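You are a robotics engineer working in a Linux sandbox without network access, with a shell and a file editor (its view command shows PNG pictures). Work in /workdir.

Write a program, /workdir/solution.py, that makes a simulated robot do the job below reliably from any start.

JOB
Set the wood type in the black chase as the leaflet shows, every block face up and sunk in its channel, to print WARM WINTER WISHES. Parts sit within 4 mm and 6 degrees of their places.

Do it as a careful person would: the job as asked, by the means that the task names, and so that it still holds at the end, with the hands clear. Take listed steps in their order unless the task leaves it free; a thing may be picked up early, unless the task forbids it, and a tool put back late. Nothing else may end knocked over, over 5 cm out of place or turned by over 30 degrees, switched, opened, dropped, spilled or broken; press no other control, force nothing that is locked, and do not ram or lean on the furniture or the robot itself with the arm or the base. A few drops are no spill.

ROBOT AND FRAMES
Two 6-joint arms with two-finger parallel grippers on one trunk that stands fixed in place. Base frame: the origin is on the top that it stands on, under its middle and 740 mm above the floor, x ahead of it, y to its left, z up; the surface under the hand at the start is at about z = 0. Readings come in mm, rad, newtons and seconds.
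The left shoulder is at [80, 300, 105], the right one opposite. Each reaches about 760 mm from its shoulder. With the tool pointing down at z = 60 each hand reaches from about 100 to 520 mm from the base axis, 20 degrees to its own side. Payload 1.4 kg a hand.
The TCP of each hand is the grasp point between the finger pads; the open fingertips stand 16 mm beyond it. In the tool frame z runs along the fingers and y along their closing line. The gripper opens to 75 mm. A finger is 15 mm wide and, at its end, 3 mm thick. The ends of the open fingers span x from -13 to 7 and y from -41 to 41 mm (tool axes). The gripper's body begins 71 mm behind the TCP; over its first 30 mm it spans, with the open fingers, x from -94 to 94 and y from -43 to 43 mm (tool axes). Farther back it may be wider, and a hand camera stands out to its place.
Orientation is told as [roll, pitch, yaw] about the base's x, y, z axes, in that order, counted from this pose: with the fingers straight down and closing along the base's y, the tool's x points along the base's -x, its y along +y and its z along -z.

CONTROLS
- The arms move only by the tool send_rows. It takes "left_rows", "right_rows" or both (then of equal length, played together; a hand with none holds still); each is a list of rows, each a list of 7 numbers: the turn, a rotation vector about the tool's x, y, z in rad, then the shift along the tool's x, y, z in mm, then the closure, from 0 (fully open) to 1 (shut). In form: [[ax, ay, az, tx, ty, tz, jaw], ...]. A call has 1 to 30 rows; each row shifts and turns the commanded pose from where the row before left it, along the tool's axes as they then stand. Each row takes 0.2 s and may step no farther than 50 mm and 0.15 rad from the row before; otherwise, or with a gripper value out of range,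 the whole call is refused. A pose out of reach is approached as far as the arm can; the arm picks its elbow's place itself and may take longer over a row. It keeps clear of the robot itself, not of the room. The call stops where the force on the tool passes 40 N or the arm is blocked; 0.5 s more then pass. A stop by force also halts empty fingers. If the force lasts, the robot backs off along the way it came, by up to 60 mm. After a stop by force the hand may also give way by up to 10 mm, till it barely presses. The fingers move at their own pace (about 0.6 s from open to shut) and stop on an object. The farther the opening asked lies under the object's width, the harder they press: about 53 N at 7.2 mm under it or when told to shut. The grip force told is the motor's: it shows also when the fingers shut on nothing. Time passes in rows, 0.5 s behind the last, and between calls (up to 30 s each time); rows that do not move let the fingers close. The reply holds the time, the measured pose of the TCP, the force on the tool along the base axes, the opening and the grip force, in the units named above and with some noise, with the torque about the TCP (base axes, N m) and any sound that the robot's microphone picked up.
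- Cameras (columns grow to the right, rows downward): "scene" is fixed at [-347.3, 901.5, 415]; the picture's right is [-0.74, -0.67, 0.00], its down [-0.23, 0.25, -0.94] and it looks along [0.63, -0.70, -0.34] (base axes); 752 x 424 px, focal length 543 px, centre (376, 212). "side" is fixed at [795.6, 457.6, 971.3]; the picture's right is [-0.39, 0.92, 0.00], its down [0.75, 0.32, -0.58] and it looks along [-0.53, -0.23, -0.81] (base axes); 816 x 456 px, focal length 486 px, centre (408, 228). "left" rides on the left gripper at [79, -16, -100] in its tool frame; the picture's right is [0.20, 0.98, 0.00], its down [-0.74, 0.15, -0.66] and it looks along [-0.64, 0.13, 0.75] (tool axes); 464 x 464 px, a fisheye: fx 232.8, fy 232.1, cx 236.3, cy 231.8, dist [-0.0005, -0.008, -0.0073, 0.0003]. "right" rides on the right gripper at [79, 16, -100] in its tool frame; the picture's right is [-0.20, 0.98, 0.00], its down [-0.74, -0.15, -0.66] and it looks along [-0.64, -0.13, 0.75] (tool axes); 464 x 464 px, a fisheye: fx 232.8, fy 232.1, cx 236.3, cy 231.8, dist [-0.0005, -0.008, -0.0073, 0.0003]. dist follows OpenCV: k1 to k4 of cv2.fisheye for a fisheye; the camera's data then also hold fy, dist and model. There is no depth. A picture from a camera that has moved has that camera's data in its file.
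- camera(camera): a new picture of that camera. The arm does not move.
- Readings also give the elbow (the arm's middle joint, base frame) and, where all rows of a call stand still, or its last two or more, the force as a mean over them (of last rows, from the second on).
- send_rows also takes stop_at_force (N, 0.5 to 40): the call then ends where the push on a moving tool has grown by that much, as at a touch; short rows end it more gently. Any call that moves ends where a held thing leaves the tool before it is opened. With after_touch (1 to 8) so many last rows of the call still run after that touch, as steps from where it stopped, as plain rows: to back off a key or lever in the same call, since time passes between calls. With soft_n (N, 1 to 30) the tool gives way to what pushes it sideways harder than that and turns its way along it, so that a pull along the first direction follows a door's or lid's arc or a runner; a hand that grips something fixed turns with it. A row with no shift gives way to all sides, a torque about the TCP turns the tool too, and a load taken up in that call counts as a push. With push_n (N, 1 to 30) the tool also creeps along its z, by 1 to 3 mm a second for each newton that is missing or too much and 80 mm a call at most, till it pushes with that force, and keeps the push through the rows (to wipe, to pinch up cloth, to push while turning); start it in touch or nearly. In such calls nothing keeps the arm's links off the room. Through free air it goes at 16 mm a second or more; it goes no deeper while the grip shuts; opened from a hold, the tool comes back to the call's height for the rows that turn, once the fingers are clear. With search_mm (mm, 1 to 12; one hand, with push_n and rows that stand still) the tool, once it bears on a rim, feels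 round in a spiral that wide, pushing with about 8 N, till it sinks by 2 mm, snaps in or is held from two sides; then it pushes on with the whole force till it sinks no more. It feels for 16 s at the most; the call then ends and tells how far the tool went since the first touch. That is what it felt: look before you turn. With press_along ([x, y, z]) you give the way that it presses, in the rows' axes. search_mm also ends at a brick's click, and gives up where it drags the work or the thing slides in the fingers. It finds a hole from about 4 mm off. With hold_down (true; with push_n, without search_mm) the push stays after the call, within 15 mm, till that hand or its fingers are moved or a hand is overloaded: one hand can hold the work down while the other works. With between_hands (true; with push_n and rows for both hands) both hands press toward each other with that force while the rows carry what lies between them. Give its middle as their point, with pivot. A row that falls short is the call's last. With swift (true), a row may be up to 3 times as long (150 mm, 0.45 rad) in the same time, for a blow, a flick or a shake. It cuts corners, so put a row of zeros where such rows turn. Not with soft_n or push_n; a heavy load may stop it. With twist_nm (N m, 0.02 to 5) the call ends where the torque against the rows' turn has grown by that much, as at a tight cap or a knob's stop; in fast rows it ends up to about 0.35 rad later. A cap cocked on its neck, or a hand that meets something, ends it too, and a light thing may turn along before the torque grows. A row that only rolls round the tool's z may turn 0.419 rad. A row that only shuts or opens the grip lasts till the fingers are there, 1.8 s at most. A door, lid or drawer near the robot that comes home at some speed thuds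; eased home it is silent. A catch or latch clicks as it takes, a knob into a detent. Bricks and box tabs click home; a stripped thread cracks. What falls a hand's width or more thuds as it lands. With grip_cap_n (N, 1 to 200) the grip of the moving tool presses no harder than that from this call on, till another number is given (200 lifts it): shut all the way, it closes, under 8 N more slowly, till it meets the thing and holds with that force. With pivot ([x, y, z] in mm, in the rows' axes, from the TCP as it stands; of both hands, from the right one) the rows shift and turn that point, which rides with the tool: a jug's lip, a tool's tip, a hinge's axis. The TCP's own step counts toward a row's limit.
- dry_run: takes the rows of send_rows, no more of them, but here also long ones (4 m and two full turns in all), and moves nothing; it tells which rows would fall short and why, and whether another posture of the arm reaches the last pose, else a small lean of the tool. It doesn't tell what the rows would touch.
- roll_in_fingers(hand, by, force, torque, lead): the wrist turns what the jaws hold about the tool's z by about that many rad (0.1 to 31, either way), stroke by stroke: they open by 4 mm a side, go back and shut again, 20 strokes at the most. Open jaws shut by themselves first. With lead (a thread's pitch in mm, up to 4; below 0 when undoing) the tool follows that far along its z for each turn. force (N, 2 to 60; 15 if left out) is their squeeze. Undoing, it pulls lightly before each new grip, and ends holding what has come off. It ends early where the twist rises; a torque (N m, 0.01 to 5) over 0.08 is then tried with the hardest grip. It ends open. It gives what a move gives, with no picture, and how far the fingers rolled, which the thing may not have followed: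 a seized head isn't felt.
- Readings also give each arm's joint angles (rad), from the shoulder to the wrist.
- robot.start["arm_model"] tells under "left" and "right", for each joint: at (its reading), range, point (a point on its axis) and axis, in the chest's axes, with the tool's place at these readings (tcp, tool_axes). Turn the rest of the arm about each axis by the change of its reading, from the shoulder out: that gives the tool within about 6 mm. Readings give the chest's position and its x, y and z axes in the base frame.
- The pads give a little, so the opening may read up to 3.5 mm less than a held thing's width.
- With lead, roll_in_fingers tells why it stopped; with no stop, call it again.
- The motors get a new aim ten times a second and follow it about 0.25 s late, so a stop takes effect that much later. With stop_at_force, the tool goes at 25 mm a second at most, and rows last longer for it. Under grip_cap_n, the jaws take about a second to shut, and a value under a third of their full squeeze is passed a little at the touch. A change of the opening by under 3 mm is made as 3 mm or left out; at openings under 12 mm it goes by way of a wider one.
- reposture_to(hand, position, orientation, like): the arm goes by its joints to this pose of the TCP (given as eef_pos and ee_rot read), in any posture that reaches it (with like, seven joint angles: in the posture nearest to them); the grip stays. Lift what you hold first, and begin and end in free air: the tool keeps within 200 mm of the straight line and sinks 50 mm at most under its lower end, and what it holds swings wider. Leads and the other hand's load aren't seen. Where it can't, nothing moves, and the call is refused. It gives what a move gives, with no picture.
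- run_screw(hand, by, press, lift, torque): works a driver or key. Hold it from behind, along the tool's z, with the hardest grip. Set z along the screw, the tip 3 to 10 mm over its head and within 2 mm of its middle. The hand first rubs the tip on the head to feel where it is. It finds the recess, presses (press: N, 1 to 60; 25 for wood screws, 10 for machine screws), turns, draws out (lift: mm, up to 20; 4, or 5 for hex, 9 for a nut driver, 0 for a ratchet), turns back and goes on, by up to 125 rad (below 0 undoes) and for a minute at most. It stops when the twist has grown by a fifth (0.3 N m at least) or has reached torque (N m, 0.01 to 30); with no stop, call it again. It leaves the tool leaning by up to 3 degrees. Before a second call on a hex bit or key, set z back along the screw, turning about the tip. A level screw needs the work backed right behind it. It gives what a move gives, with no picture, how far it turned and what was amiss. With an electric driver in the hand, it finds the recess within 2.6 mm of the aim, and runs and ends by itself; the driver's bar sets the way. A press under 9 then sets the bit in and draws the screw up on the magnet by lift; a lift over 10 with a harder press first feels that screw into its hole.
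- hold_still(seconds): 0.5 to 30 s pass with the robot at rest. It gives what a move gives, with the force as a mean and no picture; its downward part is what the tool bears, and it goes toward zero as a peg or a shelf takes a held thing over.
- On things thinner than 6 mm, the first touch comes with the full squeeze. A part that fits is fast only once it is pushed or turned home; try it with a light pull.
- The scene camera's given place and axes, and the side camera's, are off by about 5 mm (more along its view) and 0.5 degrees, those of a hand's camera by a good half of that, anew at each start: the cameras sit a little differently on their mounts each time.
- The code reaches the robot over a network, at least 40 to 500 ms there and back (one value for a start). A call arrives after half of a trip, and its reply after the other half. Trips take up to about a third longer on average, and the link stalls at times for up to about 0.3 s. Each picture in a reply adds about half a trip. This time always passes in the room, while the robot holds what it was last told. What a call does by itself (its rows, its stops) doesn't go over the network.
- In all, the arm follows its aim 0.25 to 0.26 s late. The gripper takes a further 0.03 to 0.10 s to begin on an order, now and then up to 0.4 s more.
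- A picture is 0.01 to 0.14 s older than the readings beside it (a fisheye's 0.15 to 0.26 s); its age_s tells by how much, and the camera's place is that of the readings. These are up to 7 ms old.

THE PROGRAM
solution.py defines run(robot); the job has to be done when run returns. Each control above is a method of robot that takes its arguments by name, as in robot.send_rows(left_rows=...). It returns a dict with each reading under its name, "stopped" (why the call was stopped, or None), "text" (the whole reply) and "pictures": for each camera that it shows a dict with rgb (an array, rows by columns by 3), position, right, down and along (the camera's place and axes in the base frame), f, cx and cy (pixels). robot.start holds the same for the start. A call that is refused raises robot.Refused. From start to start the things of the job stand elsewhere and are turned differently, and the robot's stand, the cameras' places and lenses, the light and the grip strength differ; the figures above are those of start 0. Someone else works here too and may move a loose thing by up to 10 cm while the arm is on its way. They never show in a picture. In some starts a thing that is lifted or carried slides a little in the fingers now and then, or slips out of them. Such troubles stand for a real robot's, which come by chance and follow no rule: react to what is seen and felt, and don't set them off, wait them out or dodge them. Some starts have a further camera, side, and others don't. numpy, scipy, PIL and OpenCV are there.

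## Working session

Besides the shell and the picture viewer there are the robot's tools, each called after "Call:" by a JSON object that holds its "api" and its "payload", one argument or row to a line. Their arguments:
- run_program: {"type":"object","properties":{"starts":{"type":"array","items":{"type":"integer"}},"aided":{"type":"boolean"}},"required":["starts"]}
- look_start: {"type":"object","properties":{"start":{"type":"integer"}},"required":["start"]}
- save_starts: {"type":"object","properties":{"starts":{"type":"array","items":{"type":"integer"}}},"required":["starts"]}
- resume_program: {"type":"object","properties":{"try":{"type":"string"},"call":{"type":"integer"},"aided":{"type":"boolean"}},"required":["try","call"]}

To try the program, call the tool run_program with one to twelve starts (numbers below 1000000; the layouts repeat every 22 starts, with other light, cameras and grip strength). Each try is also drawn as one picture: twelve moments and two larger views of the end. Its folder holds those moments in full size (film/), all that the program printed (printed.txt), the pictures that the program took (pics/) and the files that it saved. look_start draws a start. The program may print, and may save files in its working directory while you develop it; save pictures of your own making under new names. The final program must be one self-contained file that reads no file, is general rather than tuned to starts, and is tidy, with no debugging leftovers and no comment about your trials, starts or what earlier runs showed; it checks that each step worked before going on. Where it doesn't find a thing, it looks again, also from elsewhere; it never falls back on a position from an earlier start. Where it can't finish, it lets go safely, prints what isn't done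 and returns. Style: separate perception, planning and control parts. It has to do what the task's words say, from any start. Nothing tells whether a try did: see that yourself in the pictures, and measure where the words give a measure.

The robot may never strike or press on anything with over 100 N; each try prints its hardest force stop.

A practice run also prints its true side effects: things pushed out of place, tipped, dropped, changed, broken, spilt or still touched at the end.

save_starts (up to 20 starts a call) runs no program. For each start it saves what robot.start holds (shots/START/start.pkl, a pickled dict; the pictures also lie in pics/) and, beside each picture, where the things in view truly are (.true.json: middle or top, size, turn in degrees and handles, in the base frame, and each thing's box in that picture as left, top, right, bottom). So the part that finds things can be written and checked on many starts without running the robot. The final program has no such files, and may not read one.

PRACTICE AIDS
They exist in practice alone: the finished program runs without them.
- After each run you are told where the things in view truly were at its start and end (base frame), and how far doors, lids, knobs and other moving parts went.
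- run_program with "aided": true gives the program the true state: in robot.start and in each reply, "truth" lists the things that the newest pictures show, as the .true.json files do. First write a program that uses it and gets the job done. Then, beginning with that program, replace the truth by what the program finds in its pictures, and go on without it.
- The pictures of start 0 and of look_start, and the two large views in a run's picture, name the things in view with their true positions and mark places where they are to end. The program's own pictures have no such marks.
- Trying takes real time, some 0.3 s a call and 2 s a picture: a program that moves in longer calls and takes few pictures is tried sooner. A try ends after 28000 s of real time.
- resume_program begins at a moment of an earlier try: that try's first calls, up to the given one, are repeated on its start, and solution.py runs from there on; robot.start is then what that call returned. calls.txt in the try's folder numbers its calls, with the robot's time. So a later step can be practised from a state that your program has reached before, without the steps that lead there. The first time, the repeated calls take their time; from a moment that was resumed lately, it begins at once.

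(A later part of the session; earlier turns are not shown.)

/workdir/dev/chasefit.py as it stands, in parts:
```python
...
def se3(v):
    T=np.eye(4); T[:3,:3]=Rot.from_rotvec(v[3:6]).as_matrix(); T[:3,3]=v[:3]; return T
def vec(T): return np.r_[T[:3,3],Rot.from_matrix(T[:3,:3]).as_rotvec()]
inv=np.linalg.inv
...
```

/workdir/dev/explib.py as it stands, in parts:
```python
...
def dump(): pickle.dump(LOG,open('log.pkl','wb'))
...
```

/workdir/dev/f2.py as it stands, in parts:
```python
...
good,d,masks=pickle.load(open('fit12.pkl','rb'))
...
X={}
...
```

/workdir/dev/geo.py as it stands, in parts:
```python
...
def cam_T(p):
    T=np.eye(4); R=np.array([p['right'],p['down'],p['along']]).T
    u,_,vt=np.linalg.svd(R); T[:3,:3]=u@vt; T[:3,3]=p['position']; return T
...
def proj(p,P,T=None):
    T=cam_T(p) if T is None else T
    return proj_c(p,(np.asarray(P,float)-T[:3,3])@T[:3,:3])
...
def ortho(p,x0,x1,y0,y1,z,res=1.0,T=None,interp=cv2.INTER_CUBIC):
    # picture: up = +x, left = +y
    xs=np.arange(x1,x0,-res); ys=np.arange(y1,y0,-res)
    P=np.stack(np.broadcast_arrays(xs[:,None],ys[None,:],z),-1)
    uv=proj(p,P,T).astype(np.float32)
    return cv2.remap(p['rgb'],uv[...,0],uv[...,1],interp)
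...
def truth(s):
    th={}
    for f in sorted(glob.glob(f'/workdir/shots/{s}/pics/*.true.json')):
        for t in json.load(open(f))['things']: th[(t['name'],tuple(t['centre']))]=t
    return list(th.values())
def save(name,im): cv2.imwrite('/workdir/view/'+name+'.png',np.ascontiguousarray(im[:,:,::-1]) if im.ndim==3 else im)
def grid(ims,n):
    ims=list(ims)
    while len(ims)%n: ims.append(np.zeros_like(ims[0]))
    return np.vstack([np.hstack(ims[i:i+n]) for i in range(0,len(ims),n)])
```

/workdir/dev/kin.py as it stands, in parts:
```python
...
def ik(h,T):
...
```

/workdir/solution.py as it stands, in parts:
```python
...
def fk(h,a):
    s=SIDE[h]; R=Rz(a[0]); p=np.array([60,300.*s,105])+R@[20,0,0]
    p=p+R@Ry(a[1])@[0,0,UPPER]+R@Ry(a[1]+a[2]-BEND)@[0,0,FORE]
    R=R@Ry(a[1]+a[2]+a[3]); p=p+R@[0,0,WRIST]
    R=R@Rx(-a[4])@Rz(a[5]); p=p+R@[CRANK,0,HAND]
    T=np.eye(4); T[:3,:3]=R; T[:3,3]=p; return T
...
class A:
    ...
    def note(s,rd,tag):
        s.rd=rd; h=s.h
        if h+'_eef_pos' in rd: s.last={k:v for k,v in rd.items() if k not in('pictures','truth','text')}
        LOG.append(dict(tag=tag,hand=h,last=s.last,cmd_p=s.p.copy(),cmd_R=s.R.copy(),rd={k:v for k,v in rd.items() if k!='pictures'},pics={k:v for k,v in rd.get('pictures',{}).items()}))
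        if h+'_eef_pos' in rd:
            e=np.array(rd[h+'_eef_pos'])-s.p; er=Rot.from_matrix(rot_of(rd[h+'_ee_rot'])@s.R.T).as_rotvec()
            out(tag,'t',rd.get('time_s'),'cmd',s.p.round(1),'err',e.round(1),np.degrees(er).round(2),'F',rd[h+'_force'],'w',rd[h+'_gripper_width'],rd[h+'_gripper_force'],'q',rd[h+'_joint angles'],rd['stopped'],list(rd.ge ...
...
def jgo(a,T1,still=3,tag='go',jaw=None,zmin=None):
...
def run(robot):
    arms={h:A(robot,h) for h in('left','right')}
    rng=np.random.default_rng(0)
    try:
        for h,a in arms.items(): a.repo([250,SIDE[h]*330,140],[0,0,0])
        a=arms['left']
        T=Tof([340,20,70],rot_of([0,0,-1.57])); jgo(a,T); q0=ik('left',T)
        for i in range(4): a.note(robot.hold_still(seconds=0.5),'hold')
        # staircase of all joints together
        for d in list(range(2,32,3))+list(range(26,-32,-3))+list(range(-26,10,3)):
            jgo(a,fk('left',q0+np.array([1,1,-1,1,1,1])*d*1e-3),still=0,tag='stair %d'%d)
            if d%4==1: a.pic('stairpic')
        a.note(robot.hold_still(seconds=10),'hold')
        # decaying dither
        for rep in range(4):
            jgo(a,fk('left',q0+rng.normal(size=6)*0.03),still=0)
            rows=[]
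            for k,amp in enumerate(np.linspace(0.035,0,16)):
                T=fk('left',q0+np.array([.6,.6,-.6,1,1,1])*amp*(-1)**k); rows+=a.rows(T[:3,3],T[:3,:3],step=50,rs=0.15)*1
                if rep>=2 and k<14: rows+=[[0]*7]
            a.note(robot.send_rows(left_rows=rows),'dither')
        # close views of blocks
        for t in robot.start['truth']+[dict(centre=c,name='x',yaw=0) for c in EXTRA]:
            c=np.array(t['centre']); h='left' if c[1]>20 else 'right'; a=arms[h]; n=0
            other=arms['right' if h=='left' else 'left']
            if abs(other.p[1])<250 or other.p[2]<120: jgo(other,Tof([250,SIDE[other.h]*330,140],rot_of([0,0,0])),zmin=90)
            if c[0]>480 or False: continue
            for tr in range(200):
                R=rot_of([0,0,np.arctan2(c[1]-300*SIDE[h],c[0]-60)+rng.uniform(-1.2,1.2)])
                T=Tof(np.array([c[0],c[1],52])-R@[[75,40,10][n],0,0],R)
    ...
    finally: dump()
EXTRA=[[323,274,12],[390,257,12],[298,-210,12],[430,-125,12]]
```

Call:
{"api": "run_program", "payload": {
  "starts": [12],
  "aided": true
}}

```text
start 12: the program crashed; ended at 78 s after 67 calls; force stops 0; side effects: none; picture: runs/006_start12/film.png
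truly, at the start (base frame, mm): diamond border block middle [438.0, 278.0, 12.0], turned -90.0 degrees; diamond border block middle [523.0, -298.0, 12.0], turned 139.0 degrees; star block middle [444.0, -405.0, 12.0], turned -120.0 degrees; letter w block middle [297.0, -332.0, 12.0], turned 1.0 degrees; letter a block middle [229.0, -202.0, 12.0], turned -134.0 degrees; letter r block middle [609.0, 291.0, 12.0], turned 86.0 degrees; letter m block middle [169.0, 40.0, 12.0], turned -86.0 degrees; star block middle [100.0, -68.0, 12.0], turned 110.0 degrees; letter w block middle [372.0, 424.0, 12.0], turned 36.0 degrees; letter i block middle [356.0, -176.0, 12.0], turned 134.0 degrees; letter n block middle [105.0, 9.0, 12.0], turned 76.0 degrees; letter t block middle [167.0, -88.0, 12.0], turned -97.0 degrees; letter e block middle [320.0, 171.0, 12.0], turned 79.0 degrees; letter r block middle [155.0, 225.0, 12.0], turned 133.0 degrees; letter w block middle [217.0, 334.0, 12.0], turned 98.0 degrees; letter i block middle [220.0, 178.0, 12.0], turned 24.0 degrees
truly, at the end (base frame, mm): diamond border block middle [438.0, 278.0, 12.0], turned -90.0 degrees; diamond border block middle [523.0, -298.0, 12.0], turned 139.0 degrees; star block middle [444.0, -405.0, 12.0], turned -120.0 degrees; letter w block middle [297.0, -332.0, 12.0], turned 1.0 degrees; letter a block middle [229.0, -202.0, 12.0], turned -134.0 degrees; letter r block middle [609.0, 291.0, 12.0], turned 86.0 degrees; letter m block middle [169.0, 40.0, 12.0], turned -86.0 degrees; star block middle [100.0, -68.0, 12.0], turned 110.0 degrees; letter w block middle [372.0, 424.0, 12.0], turned 36.0 degrees; letter i block middle [356.0, -176.0, 12.0], turned 134.0 degrees; letter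 n block middle [105.0, 9.0, 12.0], turned 76.0 degrees; letter t block middle [167.0, -88.0, 12.0], turned -97.0 degrees; letter e block middle [376.0, 155.0, 12.0], turned 75.0 degrees; letter r block middle [155.0, 225.0, 12.0], turned 133.0 degrees; letter w block middle [217.0, 334.0, 12.0], turned 98.0 degrees; letter i block middle [220.0, 178.0, 12.0], turned 24.0 degrees
Traceback (most recent call last):
  File "solution.py", line 100, in run
    a.note(robot.send_rows(left_rows=rows),'dither')
           ~~~~~~~~~~~~~~~^^^^^^^^^^^^^^^^
Refused: the rows must be a list of 1 to 30 entries
```

```bash
cd /workdir/dev; python3 - <<'E'
from chasefit import *
np.set_printoptions(linewidth=200,suppress=True,precision=1)
R0=np.diag([-1.,1,-1])
def Tof(p,R): T=np.eye(4);T[:3,:3]=R;T[:3,3]=p; return T
L=pickle.load(open('/workdir/runs/006_start12/log.pkl','rb'))
q0=ik('left',Tof([340,20,70],Rot.from_euler('xyz',[0,0,-1.57]).as_matrix()@R0))
for l in L[2:]:
    if l['pics']: continue
    r=l['last']; q=ik('left',Tof(r['left_eef_pos'],Rot.from_euler('xyz',r['left_ee_rot']).as_matrix()@R0))
    print(l['tag'].ljust(10),r['time_s'],(q-q0)*1e3*[1,1,-1,1,1,1],np.array(r['left_eef_pos'])-l['cmd_p'])
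E
```

```text
go         6.3 [  1.7  -9.8 -10.9 -16.7  -9.4  -6.4] [ 0.1 -1.8  0.5]
hold       7.6 [  1.3 -11.  -12.7 -18.7  -7.9  -6.8] [ 0.2 -1.8  0.5]
hold       8.8 [  1.1 -10.6 -11.8 -18.1  -7.9  -7. ] [ 0.2 -1.9  0.6]
hold       10.0 [  1.1 -10.6 -11.8 -18.1  -7.9  -7. ] [ 0.2 -1.9  0.6]
hold       11.2 [  1.  -10.3 -11.2 -17.9  -7.9  -7.1] [ 0.2 -2.   0.6]
stair 2    12.2 [  2.6 -11.4 -12.8 -19.8  -7.8  -3.5] [ 0.  -2.4  0.8]
stair 5    13.2 [  4.3  -8.8 -11.5 -14.1  -0.6  -1.8] [-0.6 -1.6  0.8]
stair 8    14.6 [ 6.7 -2.1 -2.6 -5.5 -1.8  3.6] [-1.1 -2.2  0.7]
stair 11   15.6 [ 7.8 -1.3 -1.3 -5.  -1.8  4.8] [-1.9 -3.2  1. ]
stair 14   16.5 [ 9.9  7.1 10.7  7.6  6.1  6.8] [-1.8 -2.8  1.4]
stair 17   17.4 [12.6  5.6  7.3  3.6  5.5  6.6] [-2.3 -3.4  1.4]
stair 20   18.7 [14.  15.4 21.5 15.3 12.2 13. ] [-1.8 -3.8  1.6]
stair 23   19.7 [17.7 13.9 19.2 12.5 13.1 16.7] [-1.7 -4.1  1.9]
stair 26   20.6 [21.3 17.1 21.6 19.8 20.4 20.2] [-1.7 -2.5  2. ]
stair 29   21.6 [22.3 17.  22.3 19.  19.1 21.3] [-2.6 -3.9  2.3]
stair 26   22.9 [22.  16.4 21.3 18.6 19.1 20.9] [-1.5 -2.6  2.1]
stair 23   23.8 [22.7 17.7 23.7 18.3 17.8 19.7] [ 0.1 -1.8  1.8]
stair 20   24.8 [19.4 17.3 22.8 19.2 19.1 20.3] [ 0.4 -1.   1.5]
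stair 17   25.7 [18.3 15.4 17.6 11.6 17.9 21.3] [ 1.6 -0.6  0.6]
stair 14   27.0 [16.9 16.7 19.4 16.4 19.1 19.8] [2.1 0.9 0.4]
stair 11   28.0 [16.8 16.3 19.2 15.6 14.2 18.7] [2.8 1.5 0. ]
stair 8    28.9 [12.7 15.7 18.9 15.4 14.9 18.7] [ 3.1  1.6 -0.1]
stair 5    29.9 [ 9.9 16.9 14.5 10.5 14.1 10.9] [ 3.1  1.9 -1.9]
stair 2    31.1 [ 5.  15.8  8.5 12.1 14.3  8.9] [ 1.8  3.2 -3. ]
stair -1   32.1 [ 5.  13.1  3.5  9.3  7.3  8.9] [ 1.9  4.  -3.7]
stair -4   33.1 [ 0.6 12.2  2.8  6.7  7.4  6.5] [ 2.2  3.6 -3.9]
stair -7   34.0 [-0.4 11.2  4.8  7.3  2.6  2.6] [ 2.7  3.8 -3.5]
stair -10  35.3 [-6.   6.5 -2.   5.2  2.5 -1.1] [ 1.6  4.2 -3.6]
stair -13  36.4 [-6.2  0.1 -8.5 -1.  -2.7 -2.2] [ 2.3  4.7 -3.2]
stair -16  37.3 [-10.7  -0.8 -10.6  -2.9  -3.4  -2.7] [ 2.2  4.6 -3.7]
stair -19  38.3 [-12.7  -6.4 -17.8 -10.7  -8.6 -10.7] [ 2.1  4.5 -3.9]
stair -22  39.6 [-17.6  -6.1 -18.6 -13.  -13.4 -13.5] [ 1.5  3.6 -4.7]
stair -25  40.6 [-20.1  -6.9 -18.  -13.1 -14.7 -14.1] [ 2.1  3.8 -4.6]
stair -28  41.5 [-22.4 -14.3 -26.  -23.4 -18.8 -21.4] [ 2.4  3.3 -4.3]
stair -31  42.5 [-25.6 -14.6 -26.4 -23.  -19.5 -24.6] [ 2.5  3.7 -4.6]
stair -26  43.8 [-23.3 -12.6 -23.4 -20.2 -23.2 -24.3] [ 0.4  1.9 -4.2]
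stair -23  44.7 [-23.3 -14.  -26.6 -23.2 -21.7 -24.3] [-0.7  1.  -4.1]
stair -20  46.0 [-20.5 -14.4 -26.5 -20.7 -22.6 -22.5] [-1.6  0.9 -3.6]
stair -17  47.0 [-19.5 -13.3 -25.9 -19.6 -21.3 -23.5] [-2.7  0.2 -3.5]
stair -14  48.0 [-18.8 -13.5 -26.3 -18.8 -17.9 -22.8] [-3.5 -0.2 -3.1]
stair -11  48.9 [-17.2 -13.3 -25.7 -20.5 -17.  -23.2] [-3.9 -1.3 -2.8]
stair -8   50.2 [-13.3 -11.8 -12.8 -11.  -17.6 -14.4] [-3.2 -2.2  0. ]
stair -5   51.2 [-10.6 -12.7 -13.4 -10.7 -17.6 -13.6] [-3.8 -2.6  0.5]
stair -2   52.3 [ -8.6  -9.3  -0.5  -5.  -11.6 -11.7] [-2.6 -3.9  2.7]
stair 1    53.3 [ -6.   -8.1   0.2  -3.2 -11.1 -10. ] [-3.2 -4.1  2.8]
stair 4    54.8 [-0.9 -2.8  3.8  4.1 -4.8 -3.9] [-2.7 -2.4  2.3]
stair 7    55.8 [ 0.8 -3.6  4.9  3.2 -4.6 -0.2] [-3.  -3.6  3.1]
hold       66.5 [ 2.3 -2.8  5.   2.5 -4.6  1.3] [-2.4 -3.3  2.8]
go         67.5 [  1.7  -4.9 -16.8   0.8 -11.5   2.8] [ 0.4 -1.   0.9]
dither     71.5 [ 1.3 -2.1 -1.   1.1  0.   0.3] [0.1 0.7 0.6]
go         72.5 [ 33.3  18.5  18.  -25.8  -7.4   1.1] [-2.5  2.   3.8]
dither     76.4 [-0.1  6.2  5.3  1.1 -2.3 -1.1] [ 0.2 -0.9 -1.2]
go         77.4 [-69.3   6.   31.3  -3.6  -6.3  -4.6] [-2.1  6.1 -5.6]
```

```bash
cd /workdir; python3 - <<'E'
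s=open('solution.py').read()
i=s.index("        for i in range(4): a.note(robot.hold_still"); j=s.index("        # close views")
s=s[:i]+'''        for var,(n,amp0,dw) in enumerate([(16,0.035,0),(10,0.03,0),(8,0.022,1),(12,0.02,1),(20,0.03,0)]):
          for rep in range(6):
            jgo(a,fk('left',q0+rng.normal(size=6)*0.03),still=0)
            rows=[]
            for k,amp in enumerate(np.linspace(amp0,0,n)):
                T=fk('left',q0+np.array([.6,.6,-.7,1,1,1])*amp*(-1)**k); rows+=a.rows(T[:3,3],T[:3,:3],step=50,rs=0.15)
                if k<n-1: rows+=[[0]*7]*dw
            a.note(robot.send_rows(left_rows=rows[:30]),'dither%d'%var)
'''+s[j:]
s=s.replace("EXTRA=[[323","EXTRA=[[376,155,12],[323")
open('solution.py','w').write(s)
E
```

```text
(no output)
```

Call:
{"api": "run_program", "payload": {
  "starts": [12],
  "aided": true
}}

```text
start 12: the program ran to its end; ended at 380 s after 187 calls; force stops 0; side effects: none; picture: runs/007_start12/film.png
truly, at the start (base frame, mm): diamond border block middle [438.0, 278.0, 12.0], turned -90.0 degrees; diamond border block middle [523.0, -298.0, 12.0], turned 139.0 degrees; star block middle [444.0, -405.0, 12.0], turned -120.0 degrees; letter w block middle [297.0, -332.0, 12.0], turned 1.0 degrees; letter a block middle [229.0, -202.0, 12.0], turned -134.0 degrees; letter r block middle [609.0, 291.0, 12.0], turned 86.0 degrees; letter m block middle [169.0, 40.0, 12.0], turned -86.0 degrees; star block middle [100.0, -68.0, 12.0], turned 110.0 degrees; letter w block middle [372.0, 424.0, 12.0], turned 36.0 degrees; letter i block middle [356.0, -176.0, 12.0], turned 134.0 degrees; letter n block middle [105.0, 9.0, 12.0], turned 76.0 degrees; letter t block middle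 [167.0, -88.0, 12.0], turned -97.0 degrees; letter e block middle [320.0, 171.0, 12.0], turned 79.0 degrees; letter r block middle [155.0, 225.0, 12.0], turned 133.0 degrees; letter w block middle [217.0, 334.0, 12.0], turned 98.0 degrees; letter i block middle [220.0, 178.0, 12.0], turned 24.0 degrees
truly, at the end (base frame, mm): diamond border block middle [438.0, 278.0, 12.0], turned -90.0 degrees; diamond border block middle [523.0, -298.0, 12.0], turned 139.0 degrees; star block middle [444.0, -405.0, 12.0], turned -120.0 degrees; letter w block middle [297.0, -332.0, 12.0], turned 1.0 degrees; letter a block middle [229.0, -202.0, 12.0], turned -134.0 degrees; letter r block middle [609.0, 291.0, 12.0], turned 86.0 degrees; letter m block middle [169.0, 40.0, 12.0], turned -86.0 degrees; star block middle [100.0, -68.0, 12.0], turned 110.0 degrees; letter w block middle [372.0, 424.0, 12.0], turned 36.0 degrees; letter i block middle [356.0, -176.0, 12.0], turned 134.0 degrees; letter n block middle [105.0, 9.0, 12.0], turned 76.0 degrees; letter t block middle [167.0, -88.0, 12.0], turned -97.0 degrees; letter e block middle [320.0, 171.0, 12.0], turned 79.0 degrees; letter r block middle [155.0, 225.0, 12.0], turned 133.0 degrees; letter w block middle [217.0, 334.0, 12.0], turned 98.0 degrees; letter i block middle [220.0, 178.0, 12.0], turned 24.0 degrees
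```

```bash
cd /workdir/dev; python3 - <<'E'
from chasefit import *
np.set_printoptions(linewidth=200,suppress=True,precision=2)
R0=np.diag([-1.,1,-1])
L=pickle.load(open('/workdir/runs/007_start12/log.pkl','rb'))
for v in range(5):
    e=np.array([np.r_[np.array(l['last']['left_eef_pos'])-l['cmd_p'],Rot.from_matrix(Rot.from_euler('xyz',l['last']['left_ee_rot']).as_matrix()@R0@l['cmd_R'].T).as_rotvec(degrees=True)] for l in L if l['tag']=='dither%d'%v])
    print(v,e.mean(0),e.std(0))
F=[l['pics']['left'] for l in L if l['tag']=='finger']
save('a',grid([(255*(cv2.resize(p['rgb'][60:310,110:360],None,fx=2,fy=2,interpolation=cv2.INTER_CUBIC)/255.)**0.6).astype(np.uint8) for p in F],4))
B=[list(l['pics'].values())[0] for l in L if l['tag']=='block']
print(len(B))
save('b',grid([cv2.resize(p['rgb'][0:240,110:360],None,fx=1.9,fy=1.9,interpolation=cv2.INTER_CUBIC) for p in B[1::6][:8]],4))
E
```

```text
0 [-0.82  0.83 -1.2   0.32  0.17 -0.12] [0.83 0.94 1.38 0.12 0.07 0.08]
1 [-1.35  2.   -3.15  0.41  0.28 -0.01] [0.68 1.   2.21 0.29 0.23 0.16]
2 [-1.07  2.13 -3.13  0.39  0.24 -0.06] [0.47 0.64 1.9  0.23 0.2  0.14]
3 [-1.18  3.57 -4.05  0.49  0.42 -0.05] [0.49 0.78 1.67 0.21 0.21 0.15]
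4 [-2.02  4.1  -3.32  0.3   0.29  0.1 ] [0.25 0.58 1.19 0.2  0.09 0.05]
53
```

View /workdir/view/a.png

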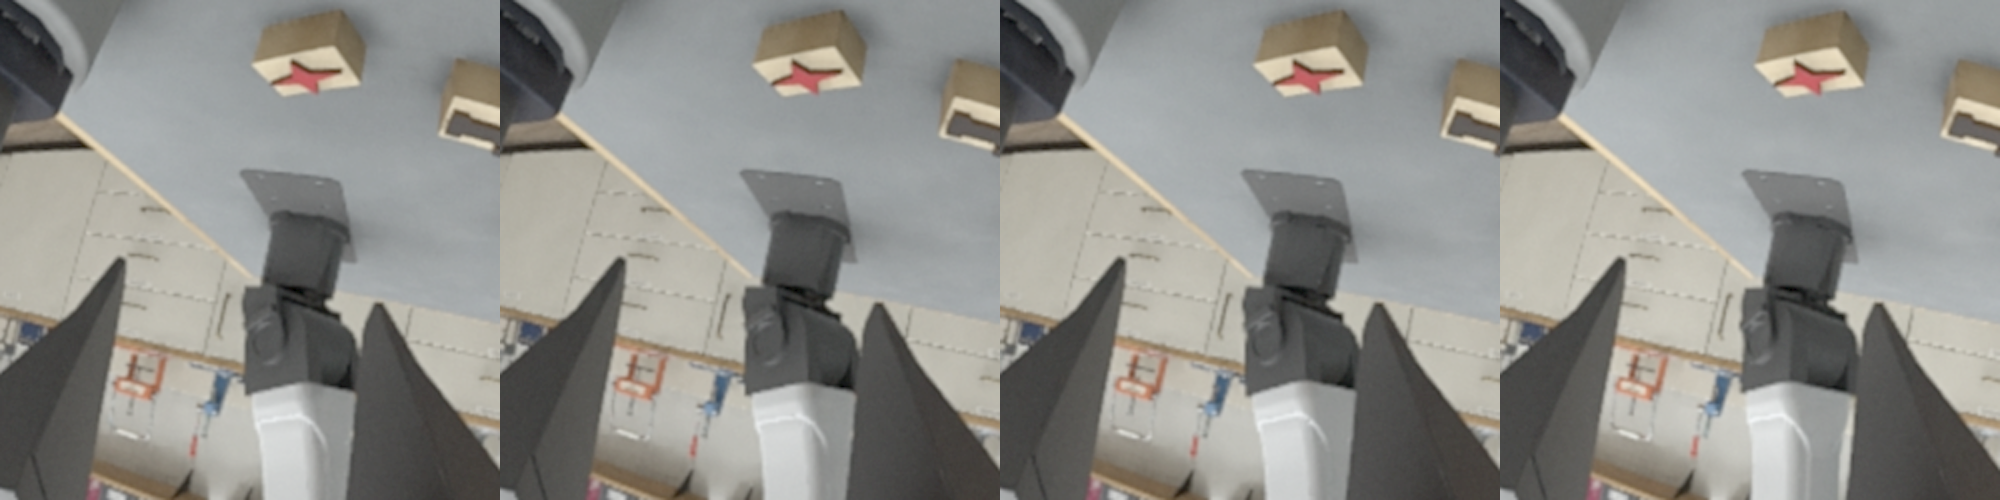

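View /workdir/view/b.png

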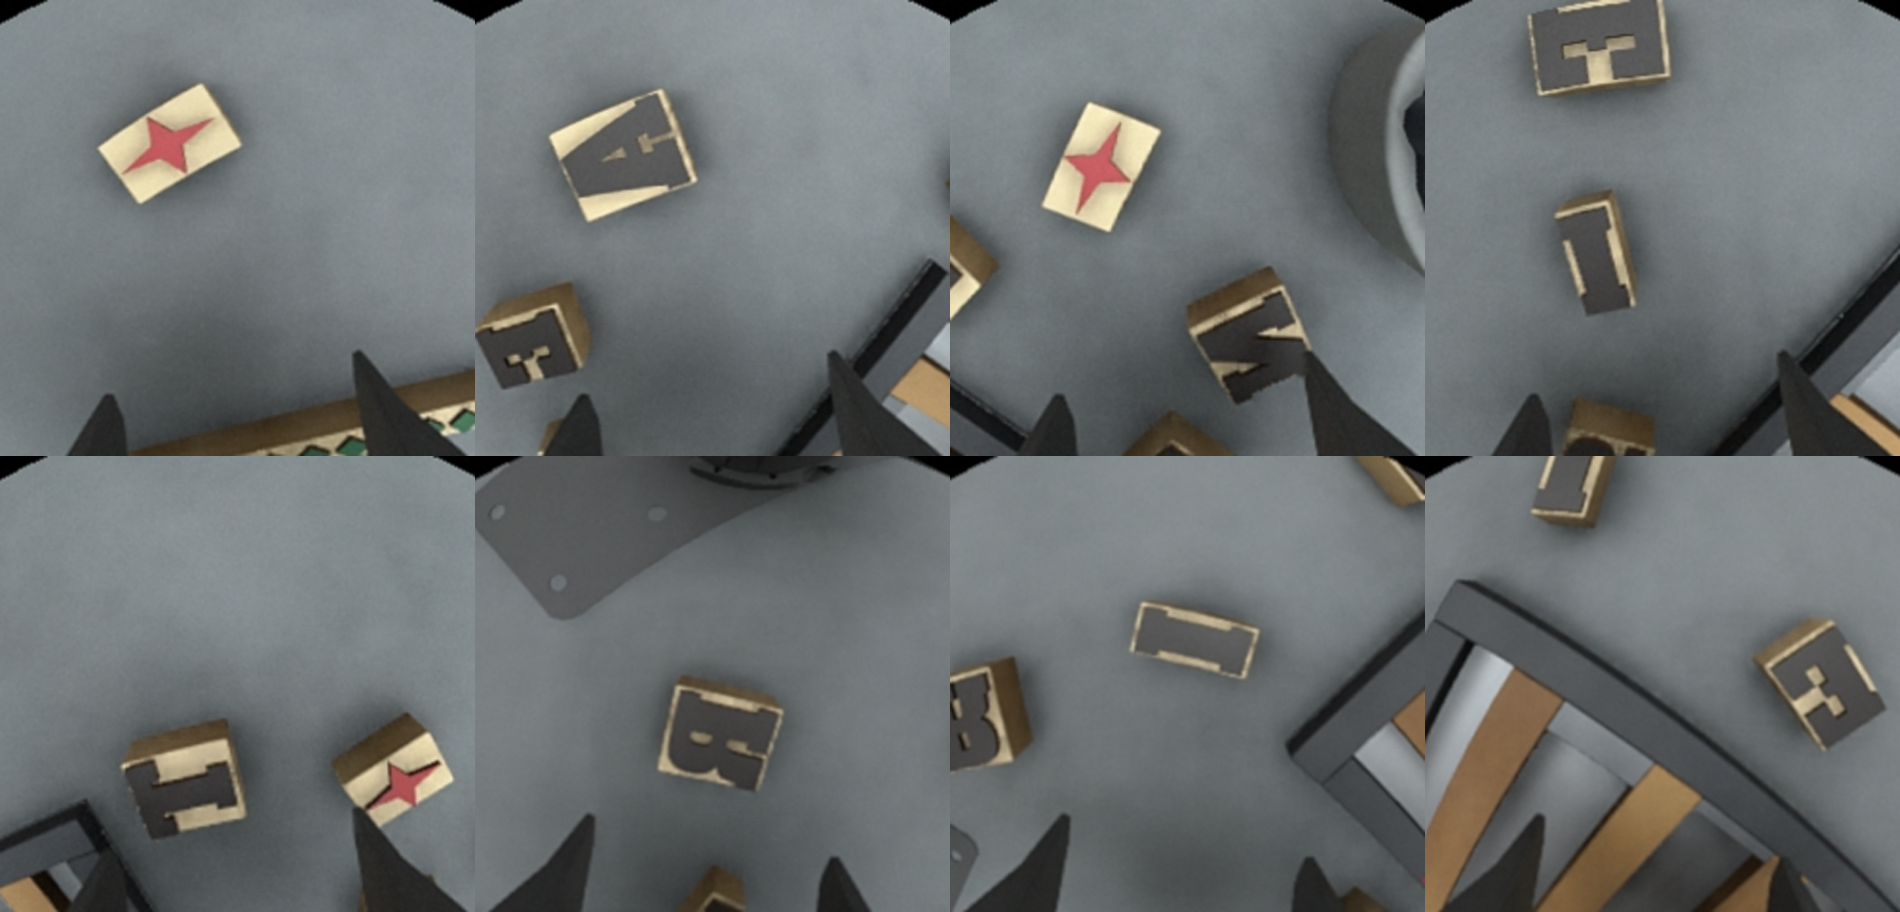

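```bash
cd /workdir; grep "^dither" runs/007_start12/out.txt | awk '{print $1,$3}' | head -1; grep "^dither" runs/007_start12/out.txt | sed 's/.*err//; s/F .*//' | paste - - - ; grep "^go" runs/007_start12/out.txt | tail -32 | sed 's/ w .* q / /; s/F \[[^]]*\]//' | cut -c1-170 | awk 'NR%2==0'
```

```text
dither0 11.4
 [ 0.9 -0.2  0.5] [ 0.23  0.11 -0.06] 	 [-1.5 -0.5 -1.5] [ 0.23  0.29 -0.06] 	 [-1.1  1.1 -0.3] [ 0.17  0.11 -0.23] 
 [-0.9  1.7 -3.6] [ 0.52  0.17 -0.11] 	 [-0.7  0.8 -2.1] [ 0.4   0.11 -0.23] 	 [-1.6  2.1 -0.2] [ 0.34  0.23 -0.06] 
 [-1.2  0.9 -1.4] [ 0.17  0.23 -0.23] 	 [-2.6  2.6 -5.1] [ 0.57  0.52 -0.05] 	 [-0.6  1.8 -5.3] [ 0.69  0.4  -0.11] 
 [-1.2  0.6 -1.9] [ 0.23  0.11 -0.06] 	 [-0.7  2.7  0.2] [ 0.   -0.11  0.23] 	 [-1.8  3.4 -5.4] [0.8  0.52 0.18] 
 [-0.4  2.7 -1.8] [0.11 0.23 0.17] 	 [-1.5  2.5 -4.8] [ 0.57  0.29 -0.06] 	 [-1.   1.9 -1.3] [ 0.29  0.11 -0.17] 
 [-1.   2.5 -5.7] [0.69 0.52 0.06] 	 [-0.7  2.4 -4.4] [ 0.57  0.4  -0.23] 	 [-1.8  0.8 -0.8] [ 0.11 -0.11 -0.11] 
 [-1.7  2.4 -1.9] [ 0.4   0.29 -0.17] 	 [-0.6  2.6 -3.5] [0.29 0.11 0.06] 	 [-0.8  3.8 -5.3] [ 0.52  0.4  -0.17] 
 [-1.6  4.1 -3.8] [ 0.52  0.4  -0.23] 	 [-1.7  4.5 -7. ] [0.92 0.8  0.06] 	 [-0.7  4.  -2.8] [0.29 0.52 0.17] 
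 [-2.1  4.4 -3. ] [0.4  0.4  0.06] 	 [-2.1  3.  -1.8] [-0.11  0.17  0.06] 	 [-2.3  4.5 -2.9] [0.29 0.29 0.06] 
 [-2.   4.8 -2.5] [0.4  0.29 0.06] 	 [-2.1  3.9 -5.4] [0.51 0.4  0.17] 	 [-1.5  4.  -4.3] [0.29 0.17 0.17] 
go t 284.7 cmd [179.9 193.7  52. ] err [-0.4  5.4  2.4] [0.28 0.46 3.56]  [0.73, -0.232, 0.0, 2.314, 1.068, 1.569, -0.108] None []
go t 289.3 cmd [246.8 402.8  52. ] err [ 122.7 -162.3    0.6] [  0.32   0.26 -55.07]  [0.145, 0.354, 0.0, 1.695, 1.094, 1.576, 0.346] None []
go t 295.9 cmd [223.1 326.1  52. ] err [  70.2 -115.5   -1.4] [  0.11   0.99 -53.82]  [0.536, 0.007, 0.0, 2.121, 1.031, 1.571, -1.312] None []
go t 303.1 cmd [260.  178.1  52. ] err [-65.4 -82.5   2.1] [  0.11   0.74 -54.7 ]  [0.981, 0.115, 0.0, 1.991, 1.047, 1.567, 0.03] None []
go t 311.2 cmd [405.2  85.9  52. ] err [-200.4 -163.7    3.3] [ -0.49  -0.14 -54.76]  [1.285, 0.646, 0.0, 1.243, 1.244, 1.567, -0.843] None []
go t 318.2 cmd [384.9 150.4  52. ] err [-136.4 -171.5   -4.4] [  0.79   1.45 -53.23]  [1.077, 0.606, 0.0, 1.346, 1.216, 1.567, -0.332] None []
go t 323.8 cmd [356.1 251.6  52. ] err [ -43.6 -188.9   -2.8] [  0.56   1.54 -53.14]  [0.836, 0.468, 0.0, 1.552, 1.148, 1.571, -0.688] None []
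go t 329.6 cmd [415.8 186.6  52. ] err [-120.9 -208.5    2.4] [  0.19   0.64 -53.18]  [1.038, 0.595, 0.0, 1.33, 1.227, 1.567, -1.11] None []
go t 336.6 cmd [396.6 264.5  52. ] err [ -50.6 -228.2   -5.8] [  0.21   1.42 -54.8 ]  [0.682, 0.653, 0.0, 1.274, 1.239, 1.571, 0.574] None []
go t 343.1 cmd [ 340.5 -148.2   52. ] err [-6.2 -2.1  4.2] [-0.24  0.66 -0.74]  [0.553, 0.347, 0.0, 1.693, 1.114, 1.569, -0.4] None []
go t 348.9 cmd [ 301.7 -200.7   52. ] err [-1.5  1.7 -2.8] [-0.28  0.67 -0.67]  [0.503, 0.138, 0.0, 1.984, 1.03, 1.569, -0.672] None []
go t 354.1 cmd [434.7 -85.3  52. ] err [-3.7  3.2 -6.6] [-0.46  0.98  0.01]  [0.607, 0.806, 0.0, 1.012, 1.342, 1.569, -0.846] None []
go t 360.7 cmd [250. 330. 140.] err [  69.  -139.7   -2.1] [  0.27   0.13 -53.8 ]  [0.473, 0.183, 0.0, 1.574, 1.386, 1.574, -0.466] None []
go t 366.8 cmd [ 330. -100.   70.] err [-5.8 -3.   3. ] [-0.23  0.57  0.4 ]  [0.567, 0.384, 0.0, 1.574, 1.194, 1.567, 0.56] None []
go t 372.7 cmd [ 330. -100.   70.] err [-5.3 -2.7  3.2] [-0.12  0.52  0.12]  [0.567, 0.384, 0.0, 1.574, 1.192, 1.569, 0.565] None []
go t 379.9 cmd [ 330. -100.   70.] err [-0.5 -1.8 -4.1] [-0.53  0.67 -0.46]  [0.754, 0.335, 0.0, 1.669, 1.154, 1.571, -1.138] None []
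```

```bash
cd /workdir; grep "^go" runs/005_start12/out.txt | sed 's/.*err//; s/F .*//' | head -40 | paste - - - - | tr -s ' '; grep -n -A3 "^go t 284.7" runs/007_start12/out.txt | sed 's/F \[[^]]*\]//' | cut -c1-200; cd dev; python3 - <<'E'
import pickle
L=pickle.load(open('/workdir/runs/007_start12/log.pkl','rb'))
seen=set()
for l in L:
    t=l['rd']['text']
    for line in t.split('\n'):
        if not line.startswith(('left_','right_','time_s','chest','taken')) and 'allow a turn' not in line: print(l['last']['time_s'],line[:300])
E
```

```text
 [2.3 5.8 1.6] [ 0.38 -0.22 -0.42] 	 [ 1.8 -1.7 -1.8] [ 0.44 -0.05 0.33] 	 [-2.2 3.7 1.4] [-0.4 0.58 0.78] 	 [ 2.2 -0.7 -6. ] [ 0.48 -0.44 -0.21] 
 [-3.3 -2.8 -0.4] [-0.7 -0.13 -0.93] 	 [ 0.4 3.8 -4.2] [0.92 0.27 0.78] 	 [-0.1 0.5 -3.6] [ 0.63 0.43 -1.11] 	 [-2.5 2.8 -5.4] [0.46 1.58 0.61] 
 [ 3.9 -2.4 -1.1] [-0.55 -0.21 -0.42] 	 [-1.5 2.8 -0. ] [ 0.53 -0.12 -0.98] 	 [0. 4. 1.8] [-0.08 -0.01 0.52] 	 [ 0.1 -3.8 -3. ] [-0.19 0.26 -1.11] 
 [1.4 3.5 6.8] [-0.26 -0.65 0.75] 	 [ 1.5 0.3 -3.9] [ 0.4 -0.13 -0.95] 	 [-3. 4. 1.] [-0.07 0.96 -0.52] 	 [ 0.3 1. -6.4] [0.98 0.41 0.07] 
 [ 0.2 3.8 -2.5] [ 0.78 1.04 -0.51] 	 [-0.8 0.2 1.4] [-0.36 -0.98 0.14] 	 [-1.9 2.9 -2.2] [ 0.86 0.58 -1.03] 	 [-1.4 0.6 3.4] [-0.83 0.14 0.02] 
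 [0.9 5.8 0.6] [-0.44 -0.72 -0.46] 	 [-1.5 6.1 2.2] [0.21 0.73 0.33] 	 [-0.4 -0.9 3. ] [-0.21 -0.98 0.1 ] 	 [ 0.6 0.4 -1.6] [ 0.51 0.62 -1.07] 
 [-0.6 6.2 -0.4] [0.62 0.1 0.57] 	 [ 1.8 -1. -4.8] [ 0.27 -0.46 -0.94] 	 [-3.5 1.4 3.4] [-0.51 0.4 0.45] 	 [ 0.6 -0.4 3.6] [-0.79 -0.04 0.37] 
 [-1.8 -3.8 -6.7] [ 0.06 0.46 -0.88] 	 [-1.5 -0.8 -3.9] [0.45 0.67 0.04] 	 [-0. 0.2 1.1] [-0.87 -0.24 0.62] 	 [ 2.5 4.8 -1.4] [1.05 0.13 0.48] 
 [-0.4 0.5 2.2] [-0.52 -0.93 -0.98] 	 [-1.7 0.1 -5.6] [ 0.36 1.04 -0.07] 	 [ 1.2 3. -2.6] [0.72 0.14 0.85] 	 [-1. 0.1 2.5] [-0.9 0.32 -0.71] 
 [-0.9 -4.7 5. ] [-1.61 -0.47 0.04] 	 [-1.3 0.4 -1.2] [ 0.73 0.15 -1.01] 	 [-0.3 3.2 0.1] [-0.66 0.29 0.63] 	 [-1. 1.9 -1.4] [ 0.86 -0.08 -0.84] 
100:go t 284.7 cmd [179.9 193.7  52. ] err [-0.4  5.4  2.4] [0.28 0.46 3.56]  w 75.0 0.1 q [0.73, -0.232, 0.0, 2.314, 1.068, 1.569, -0.108] None []
101-go t 286.0 cmd [164.9 226.   52. ] err [ 14.5 -27.    2.4] [ 3.000e-02  5.600e-01 -5.377e+01]  w 75.0 0.1 q [0.73, -0.232, 0.0, 2.314, 1.068, 1.567, -0.108] None []
102-go t 289.3 cmd [246.8 402.8  52. ] err [ 122.7 -162.3    0.6] [  0.32   0.26 -55.07]  w 75.0 0.0 q [0.145, 0.354, 0.0, 1.695, 1.094, 1.576, 0.346] None []
103-go t 293.4 cmd [253.1 316.8  52. ] err [  51.2 -133.6   -1.7] [ 1.00e-02  1.14e+00 -5.33e+01]  w 75.0 0.0 q [0.562, 0.164, 0.0, 1.951, 1.045, 1.569, -0.812] None []
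284.7 left hand out of reach, approached as far as the arm can: row 9 (row 9: the arm would meet the robot's body; short by 4.0 mm and 0.052 rad)
286.0 left hand out of reach, approached as far as the arm can: row 1 (row 1: the arm would meet the robot's body; short by 8.0 mm and 0.105 rad)
```

```bash
cd /workdir/dev; cat > g1.py <<'E'
from f2 import *
# calibrate with fixed scale and the chase standing on the table
SC=0.9806
def res(x):
    C=se3([340+x[0],20+x[1],14-11.28*SC,0,0,0]); r=[]
    for o in good:
        h=o['h']; y=x[2:].reshape(2,-1)[int(h=='right')]
        T=fk(h,o['q']+y[6:])@X[h]@se3(y[:6]); M=o['T'].copy(); M[:3,3]*=SC; E=vec(inv(C@M)@T); r.append(np.r_[E[:3],np.degrees(E[3:])])
    y=x[2:].reshape(2,-1)
    return np.r_[(np.array(r)/[.3,.3,.3,.1,.1,.1]).ravel(),y[:,:3].ravel()/3,y[:,3:6].ravel()/.006,y[:,6:].ravel()/0.05]
r=least_squares(res,np.zeros(26),loss='soft_l1',x_scale='jac',max_nfev=15); x=r.x
print(x[:2],x[2:].reshape(2,-1)[:,:3],np.degrees(x[2:].reshape(2,-1)[:,3:]),(r.fun[:480].reshape(-1,6)*[.3,.3,.3,.1,.1,.1]).std(0))
V=[]
for run in('005','007'):
    for l in pickle.load(open(f'/workdir/runs/{run}_start12/log.pkl','rb')):
        for h,p in l['pics'].items():
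            y=x[2:].reshape(2,-1)[int(h=='right')]
            V.append(dict(h=h,p=p,T=fk(h,ik(h,cam_T(p)@inv(X[h]))+y[6:])@X[h]@se3(y[:6]),run=run))
pickle.dump((V,masks),open('views12.pkl','wb'))
B=[(t['name'].replace('letter ','').replace(' block','').replace('diamond ',''),*t['centre'][:2],t['yaw']) for t in truth(12)]+[('h',323,274,90),('s',390,257,90),('e',298,-210,0),('s',430,-125,0)]
ims=[]
for n,bx,by,yaw in B:
    c=np.array([bx,by,23.]); cand=[]
    for v in V:
        d=v['T'][:3,3]-c; uv=proj(v['p'],c,v['T'])
        if 20<uv[1]<300 and np.hypot(*(uv-232))<215 and masks[v['h']][int(uv[1]),int(np.clip(uv[0],0,463))]: cand.append((np.hypot(*d[:2])+0.3*d[2],len(cand),v))
    cand.sort()
    for _,_,v in cand[:2]:
        im=ortho(v['p'],-30,30,-30,30,23,0.25,inv(se3([bx,by,0,0,0,np.radians(yaw+90)]))@v['T'])
        cv2.putText(im,f'{n} {_:.0f}',(3,15),0,.5,(255,255,0)); cv2.line(im,(120,115),(120,125),(0,255,0)); cv2.line(im,(115,120),(125,120),(0,255,0)); ims.append(im)
save('a',grid(ims,8))
E
python3 g1.py
```

```text
left [78.7633, -16.4288, -100.3929, -0.5987, -0.4898, 1.3048] [0.2456, 0.2831, 0.1583, 0.0018, 0.0014, 0.0011]
right [78.7954, 16.3396, -100.0799, -0.5133, -0.6334, 1.691] [0.2081, 0.2298, 0.1804, 0.0011, 0.0018, 0.0009]
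lag (mrad)
[[-11.1  10.9 -10.2  -4.6  -3.8 -19.1]
 [  5.5  -7.5   1.7   3.8  -5.1   9.9]
 [ -8.2  13.6 -11.7  -3.6  13.    4.8]
 [  2.2  -7.2 -13.3  18.6 -10.5  -3.5]
 [  7.5  27.9 -49.4  35.5  10.4  -8.1]
 [ -4.   -8.4  -6.2  -0.8  -5.7   9.4]
 [  1.4 -14.5   4.4  -3.7  -6.6 -16.3]
 [ -8.7 -11.9  -9.5  -6.4  10.7   3.8]
 [ -5.1  -8.2   4.5  13.2   8.6 -12. ]
 [ -1.6   6.3  -7.9  -0.5  -6.7 -18.7]
 [ -4.6  18.  -20.7   7.2  -0.4   4.3]
 [  2.6 -11.5   1.6  11.   10.  -15.5]]
grav [0.   8.72 5.07 0.04 0.01 0.  ] [0.   1.5  0.17 0.16 0.07 0.  ]
[-1.09  2.32] [[-1.   -0.34  0.63]
 [ 4.09 -0.29  4.62]] [[-0.22  0.49 -0.54  1.7   1.85 -0.98  1.94  0.69 -1.08]
 [-0.51 -0.29  0.38 -0.4  -0.46  0.96 -1.88  1.97  0.49]] [1.41 1.41 1.2  0.21 0.27 0.17]
```

View /workdir/view/a.png

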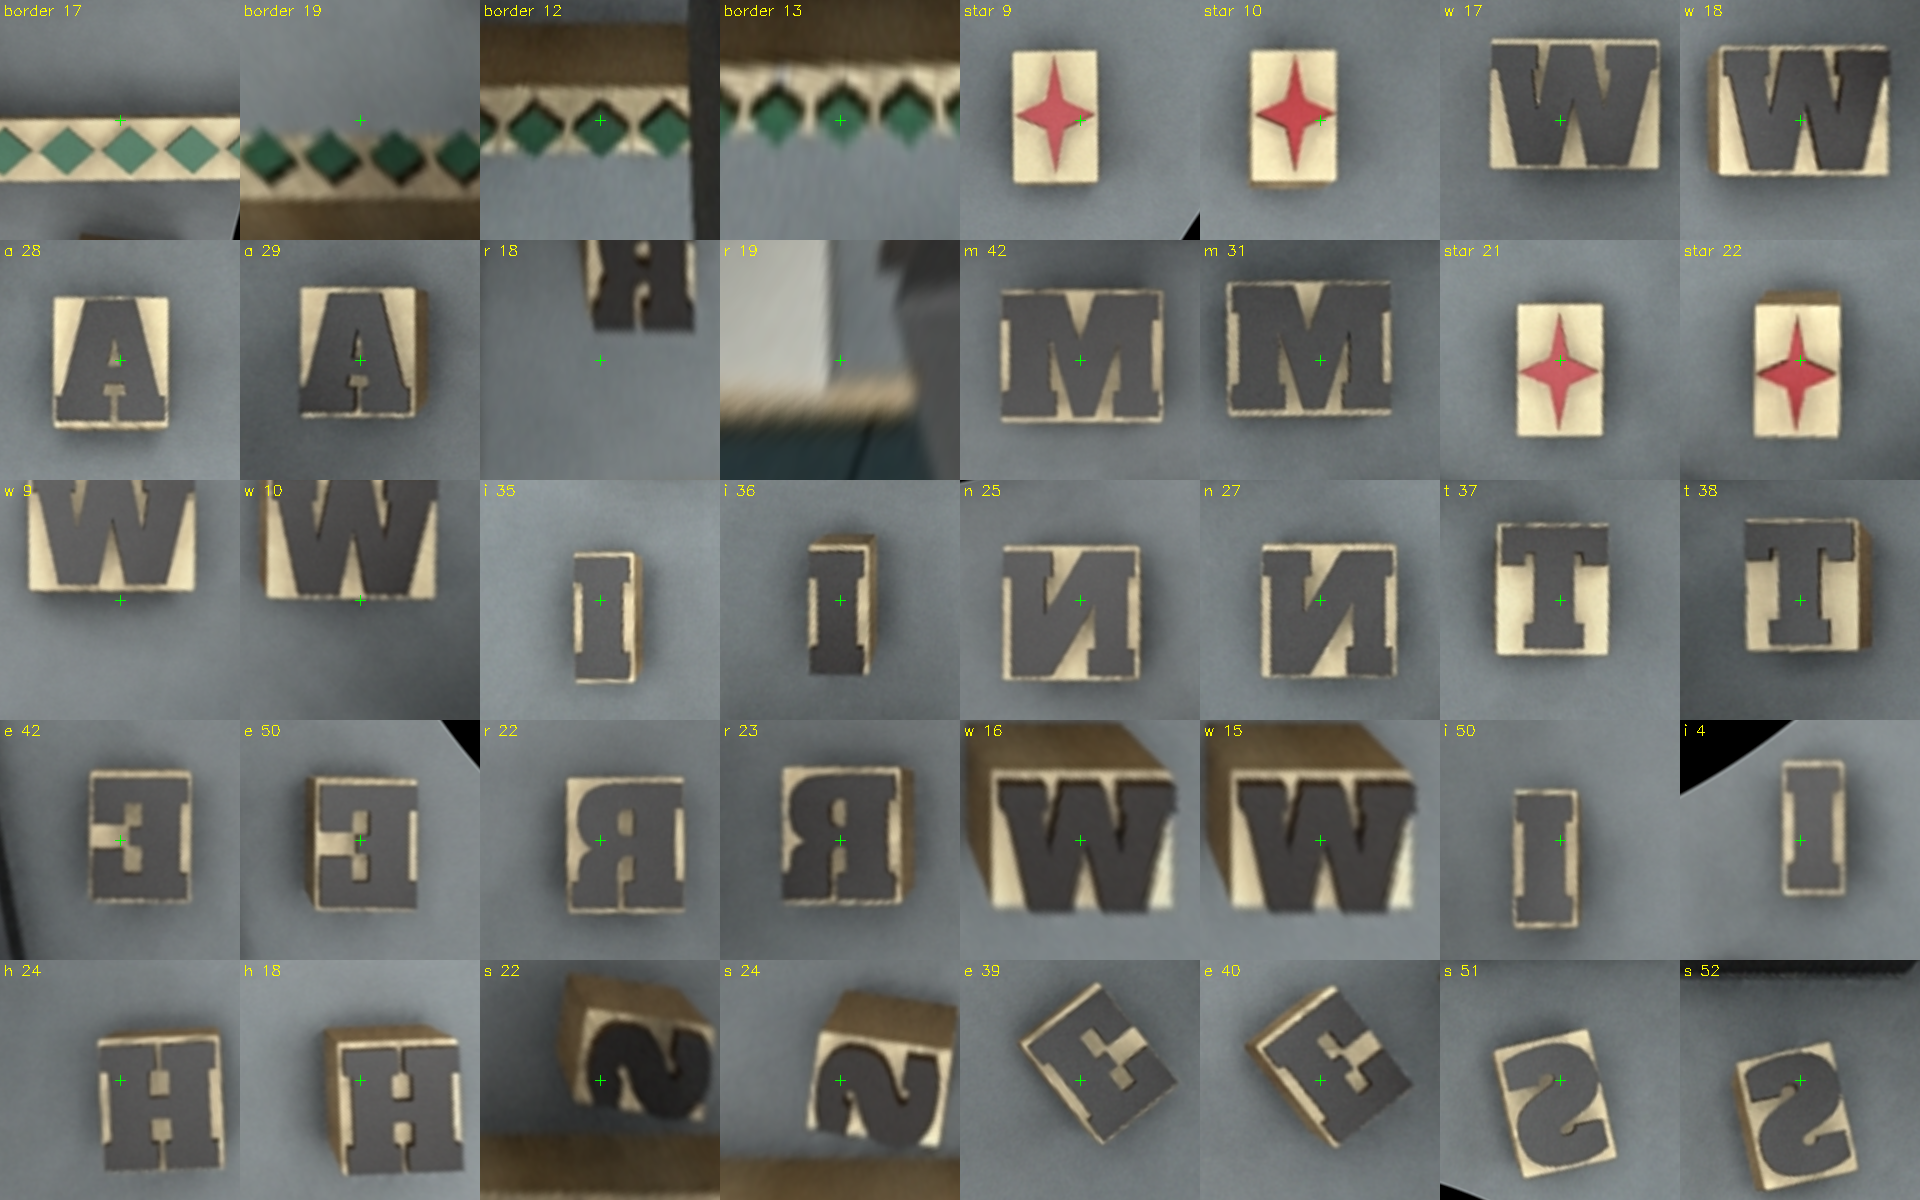

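```bash
cd /workdir/dev; python3 - <<'E'
import pickle,collections,json,glob
c=collections.Counter()
for run in('004_start3','005_start12','007_start12'):
    for l in pickle.load(open(f'/workdir/runs/{run}/log.pkl','rb')):
        for t in l['rd'].get('truth',[]): 
            if not any(k in t['name'] for k in('letter w','letter a','letter r','letter m','star','letter i','letter t','letter n','border')): c[(run,t['name'],tuple(t['centre']),tuple(t['size']),t['yaw'])]+=1
for k,v in c.items(): print(k,v)
for f in glob.glob('/workdir/shots/*/pics/*side.true.json'):
    for t in json.load(open(f))['things']:
        if t['name'] in('letter s block','letter h block'): print(f,t)
E
```

```text
('004_start3', 'letter e block', (195.0, 219.0, 12.0), (26.0, 34.0, 23.0), -81.0) 35
('005_start12', 'letter e block', (320.0, 171.0, 12.0), (26.0, 34.0, 23.0), 79.0) 178
('007_start12', 'letter e block', (320.0, 171.0, 12.0), (26.0, 34.0, 23.0), 79.0) 187
/workdir/shots/5/pics/000_side.true.json {'name': 'letter s block', 'centre': [292.0, 288.0, 12.0], 'size': [25.0, 34.0, 23.0], 'yaw': 0.0, 'tilt': 0, 'foot_top_z': [0.0, 23.0], 'box': [342, 201, 355, 213]}
```

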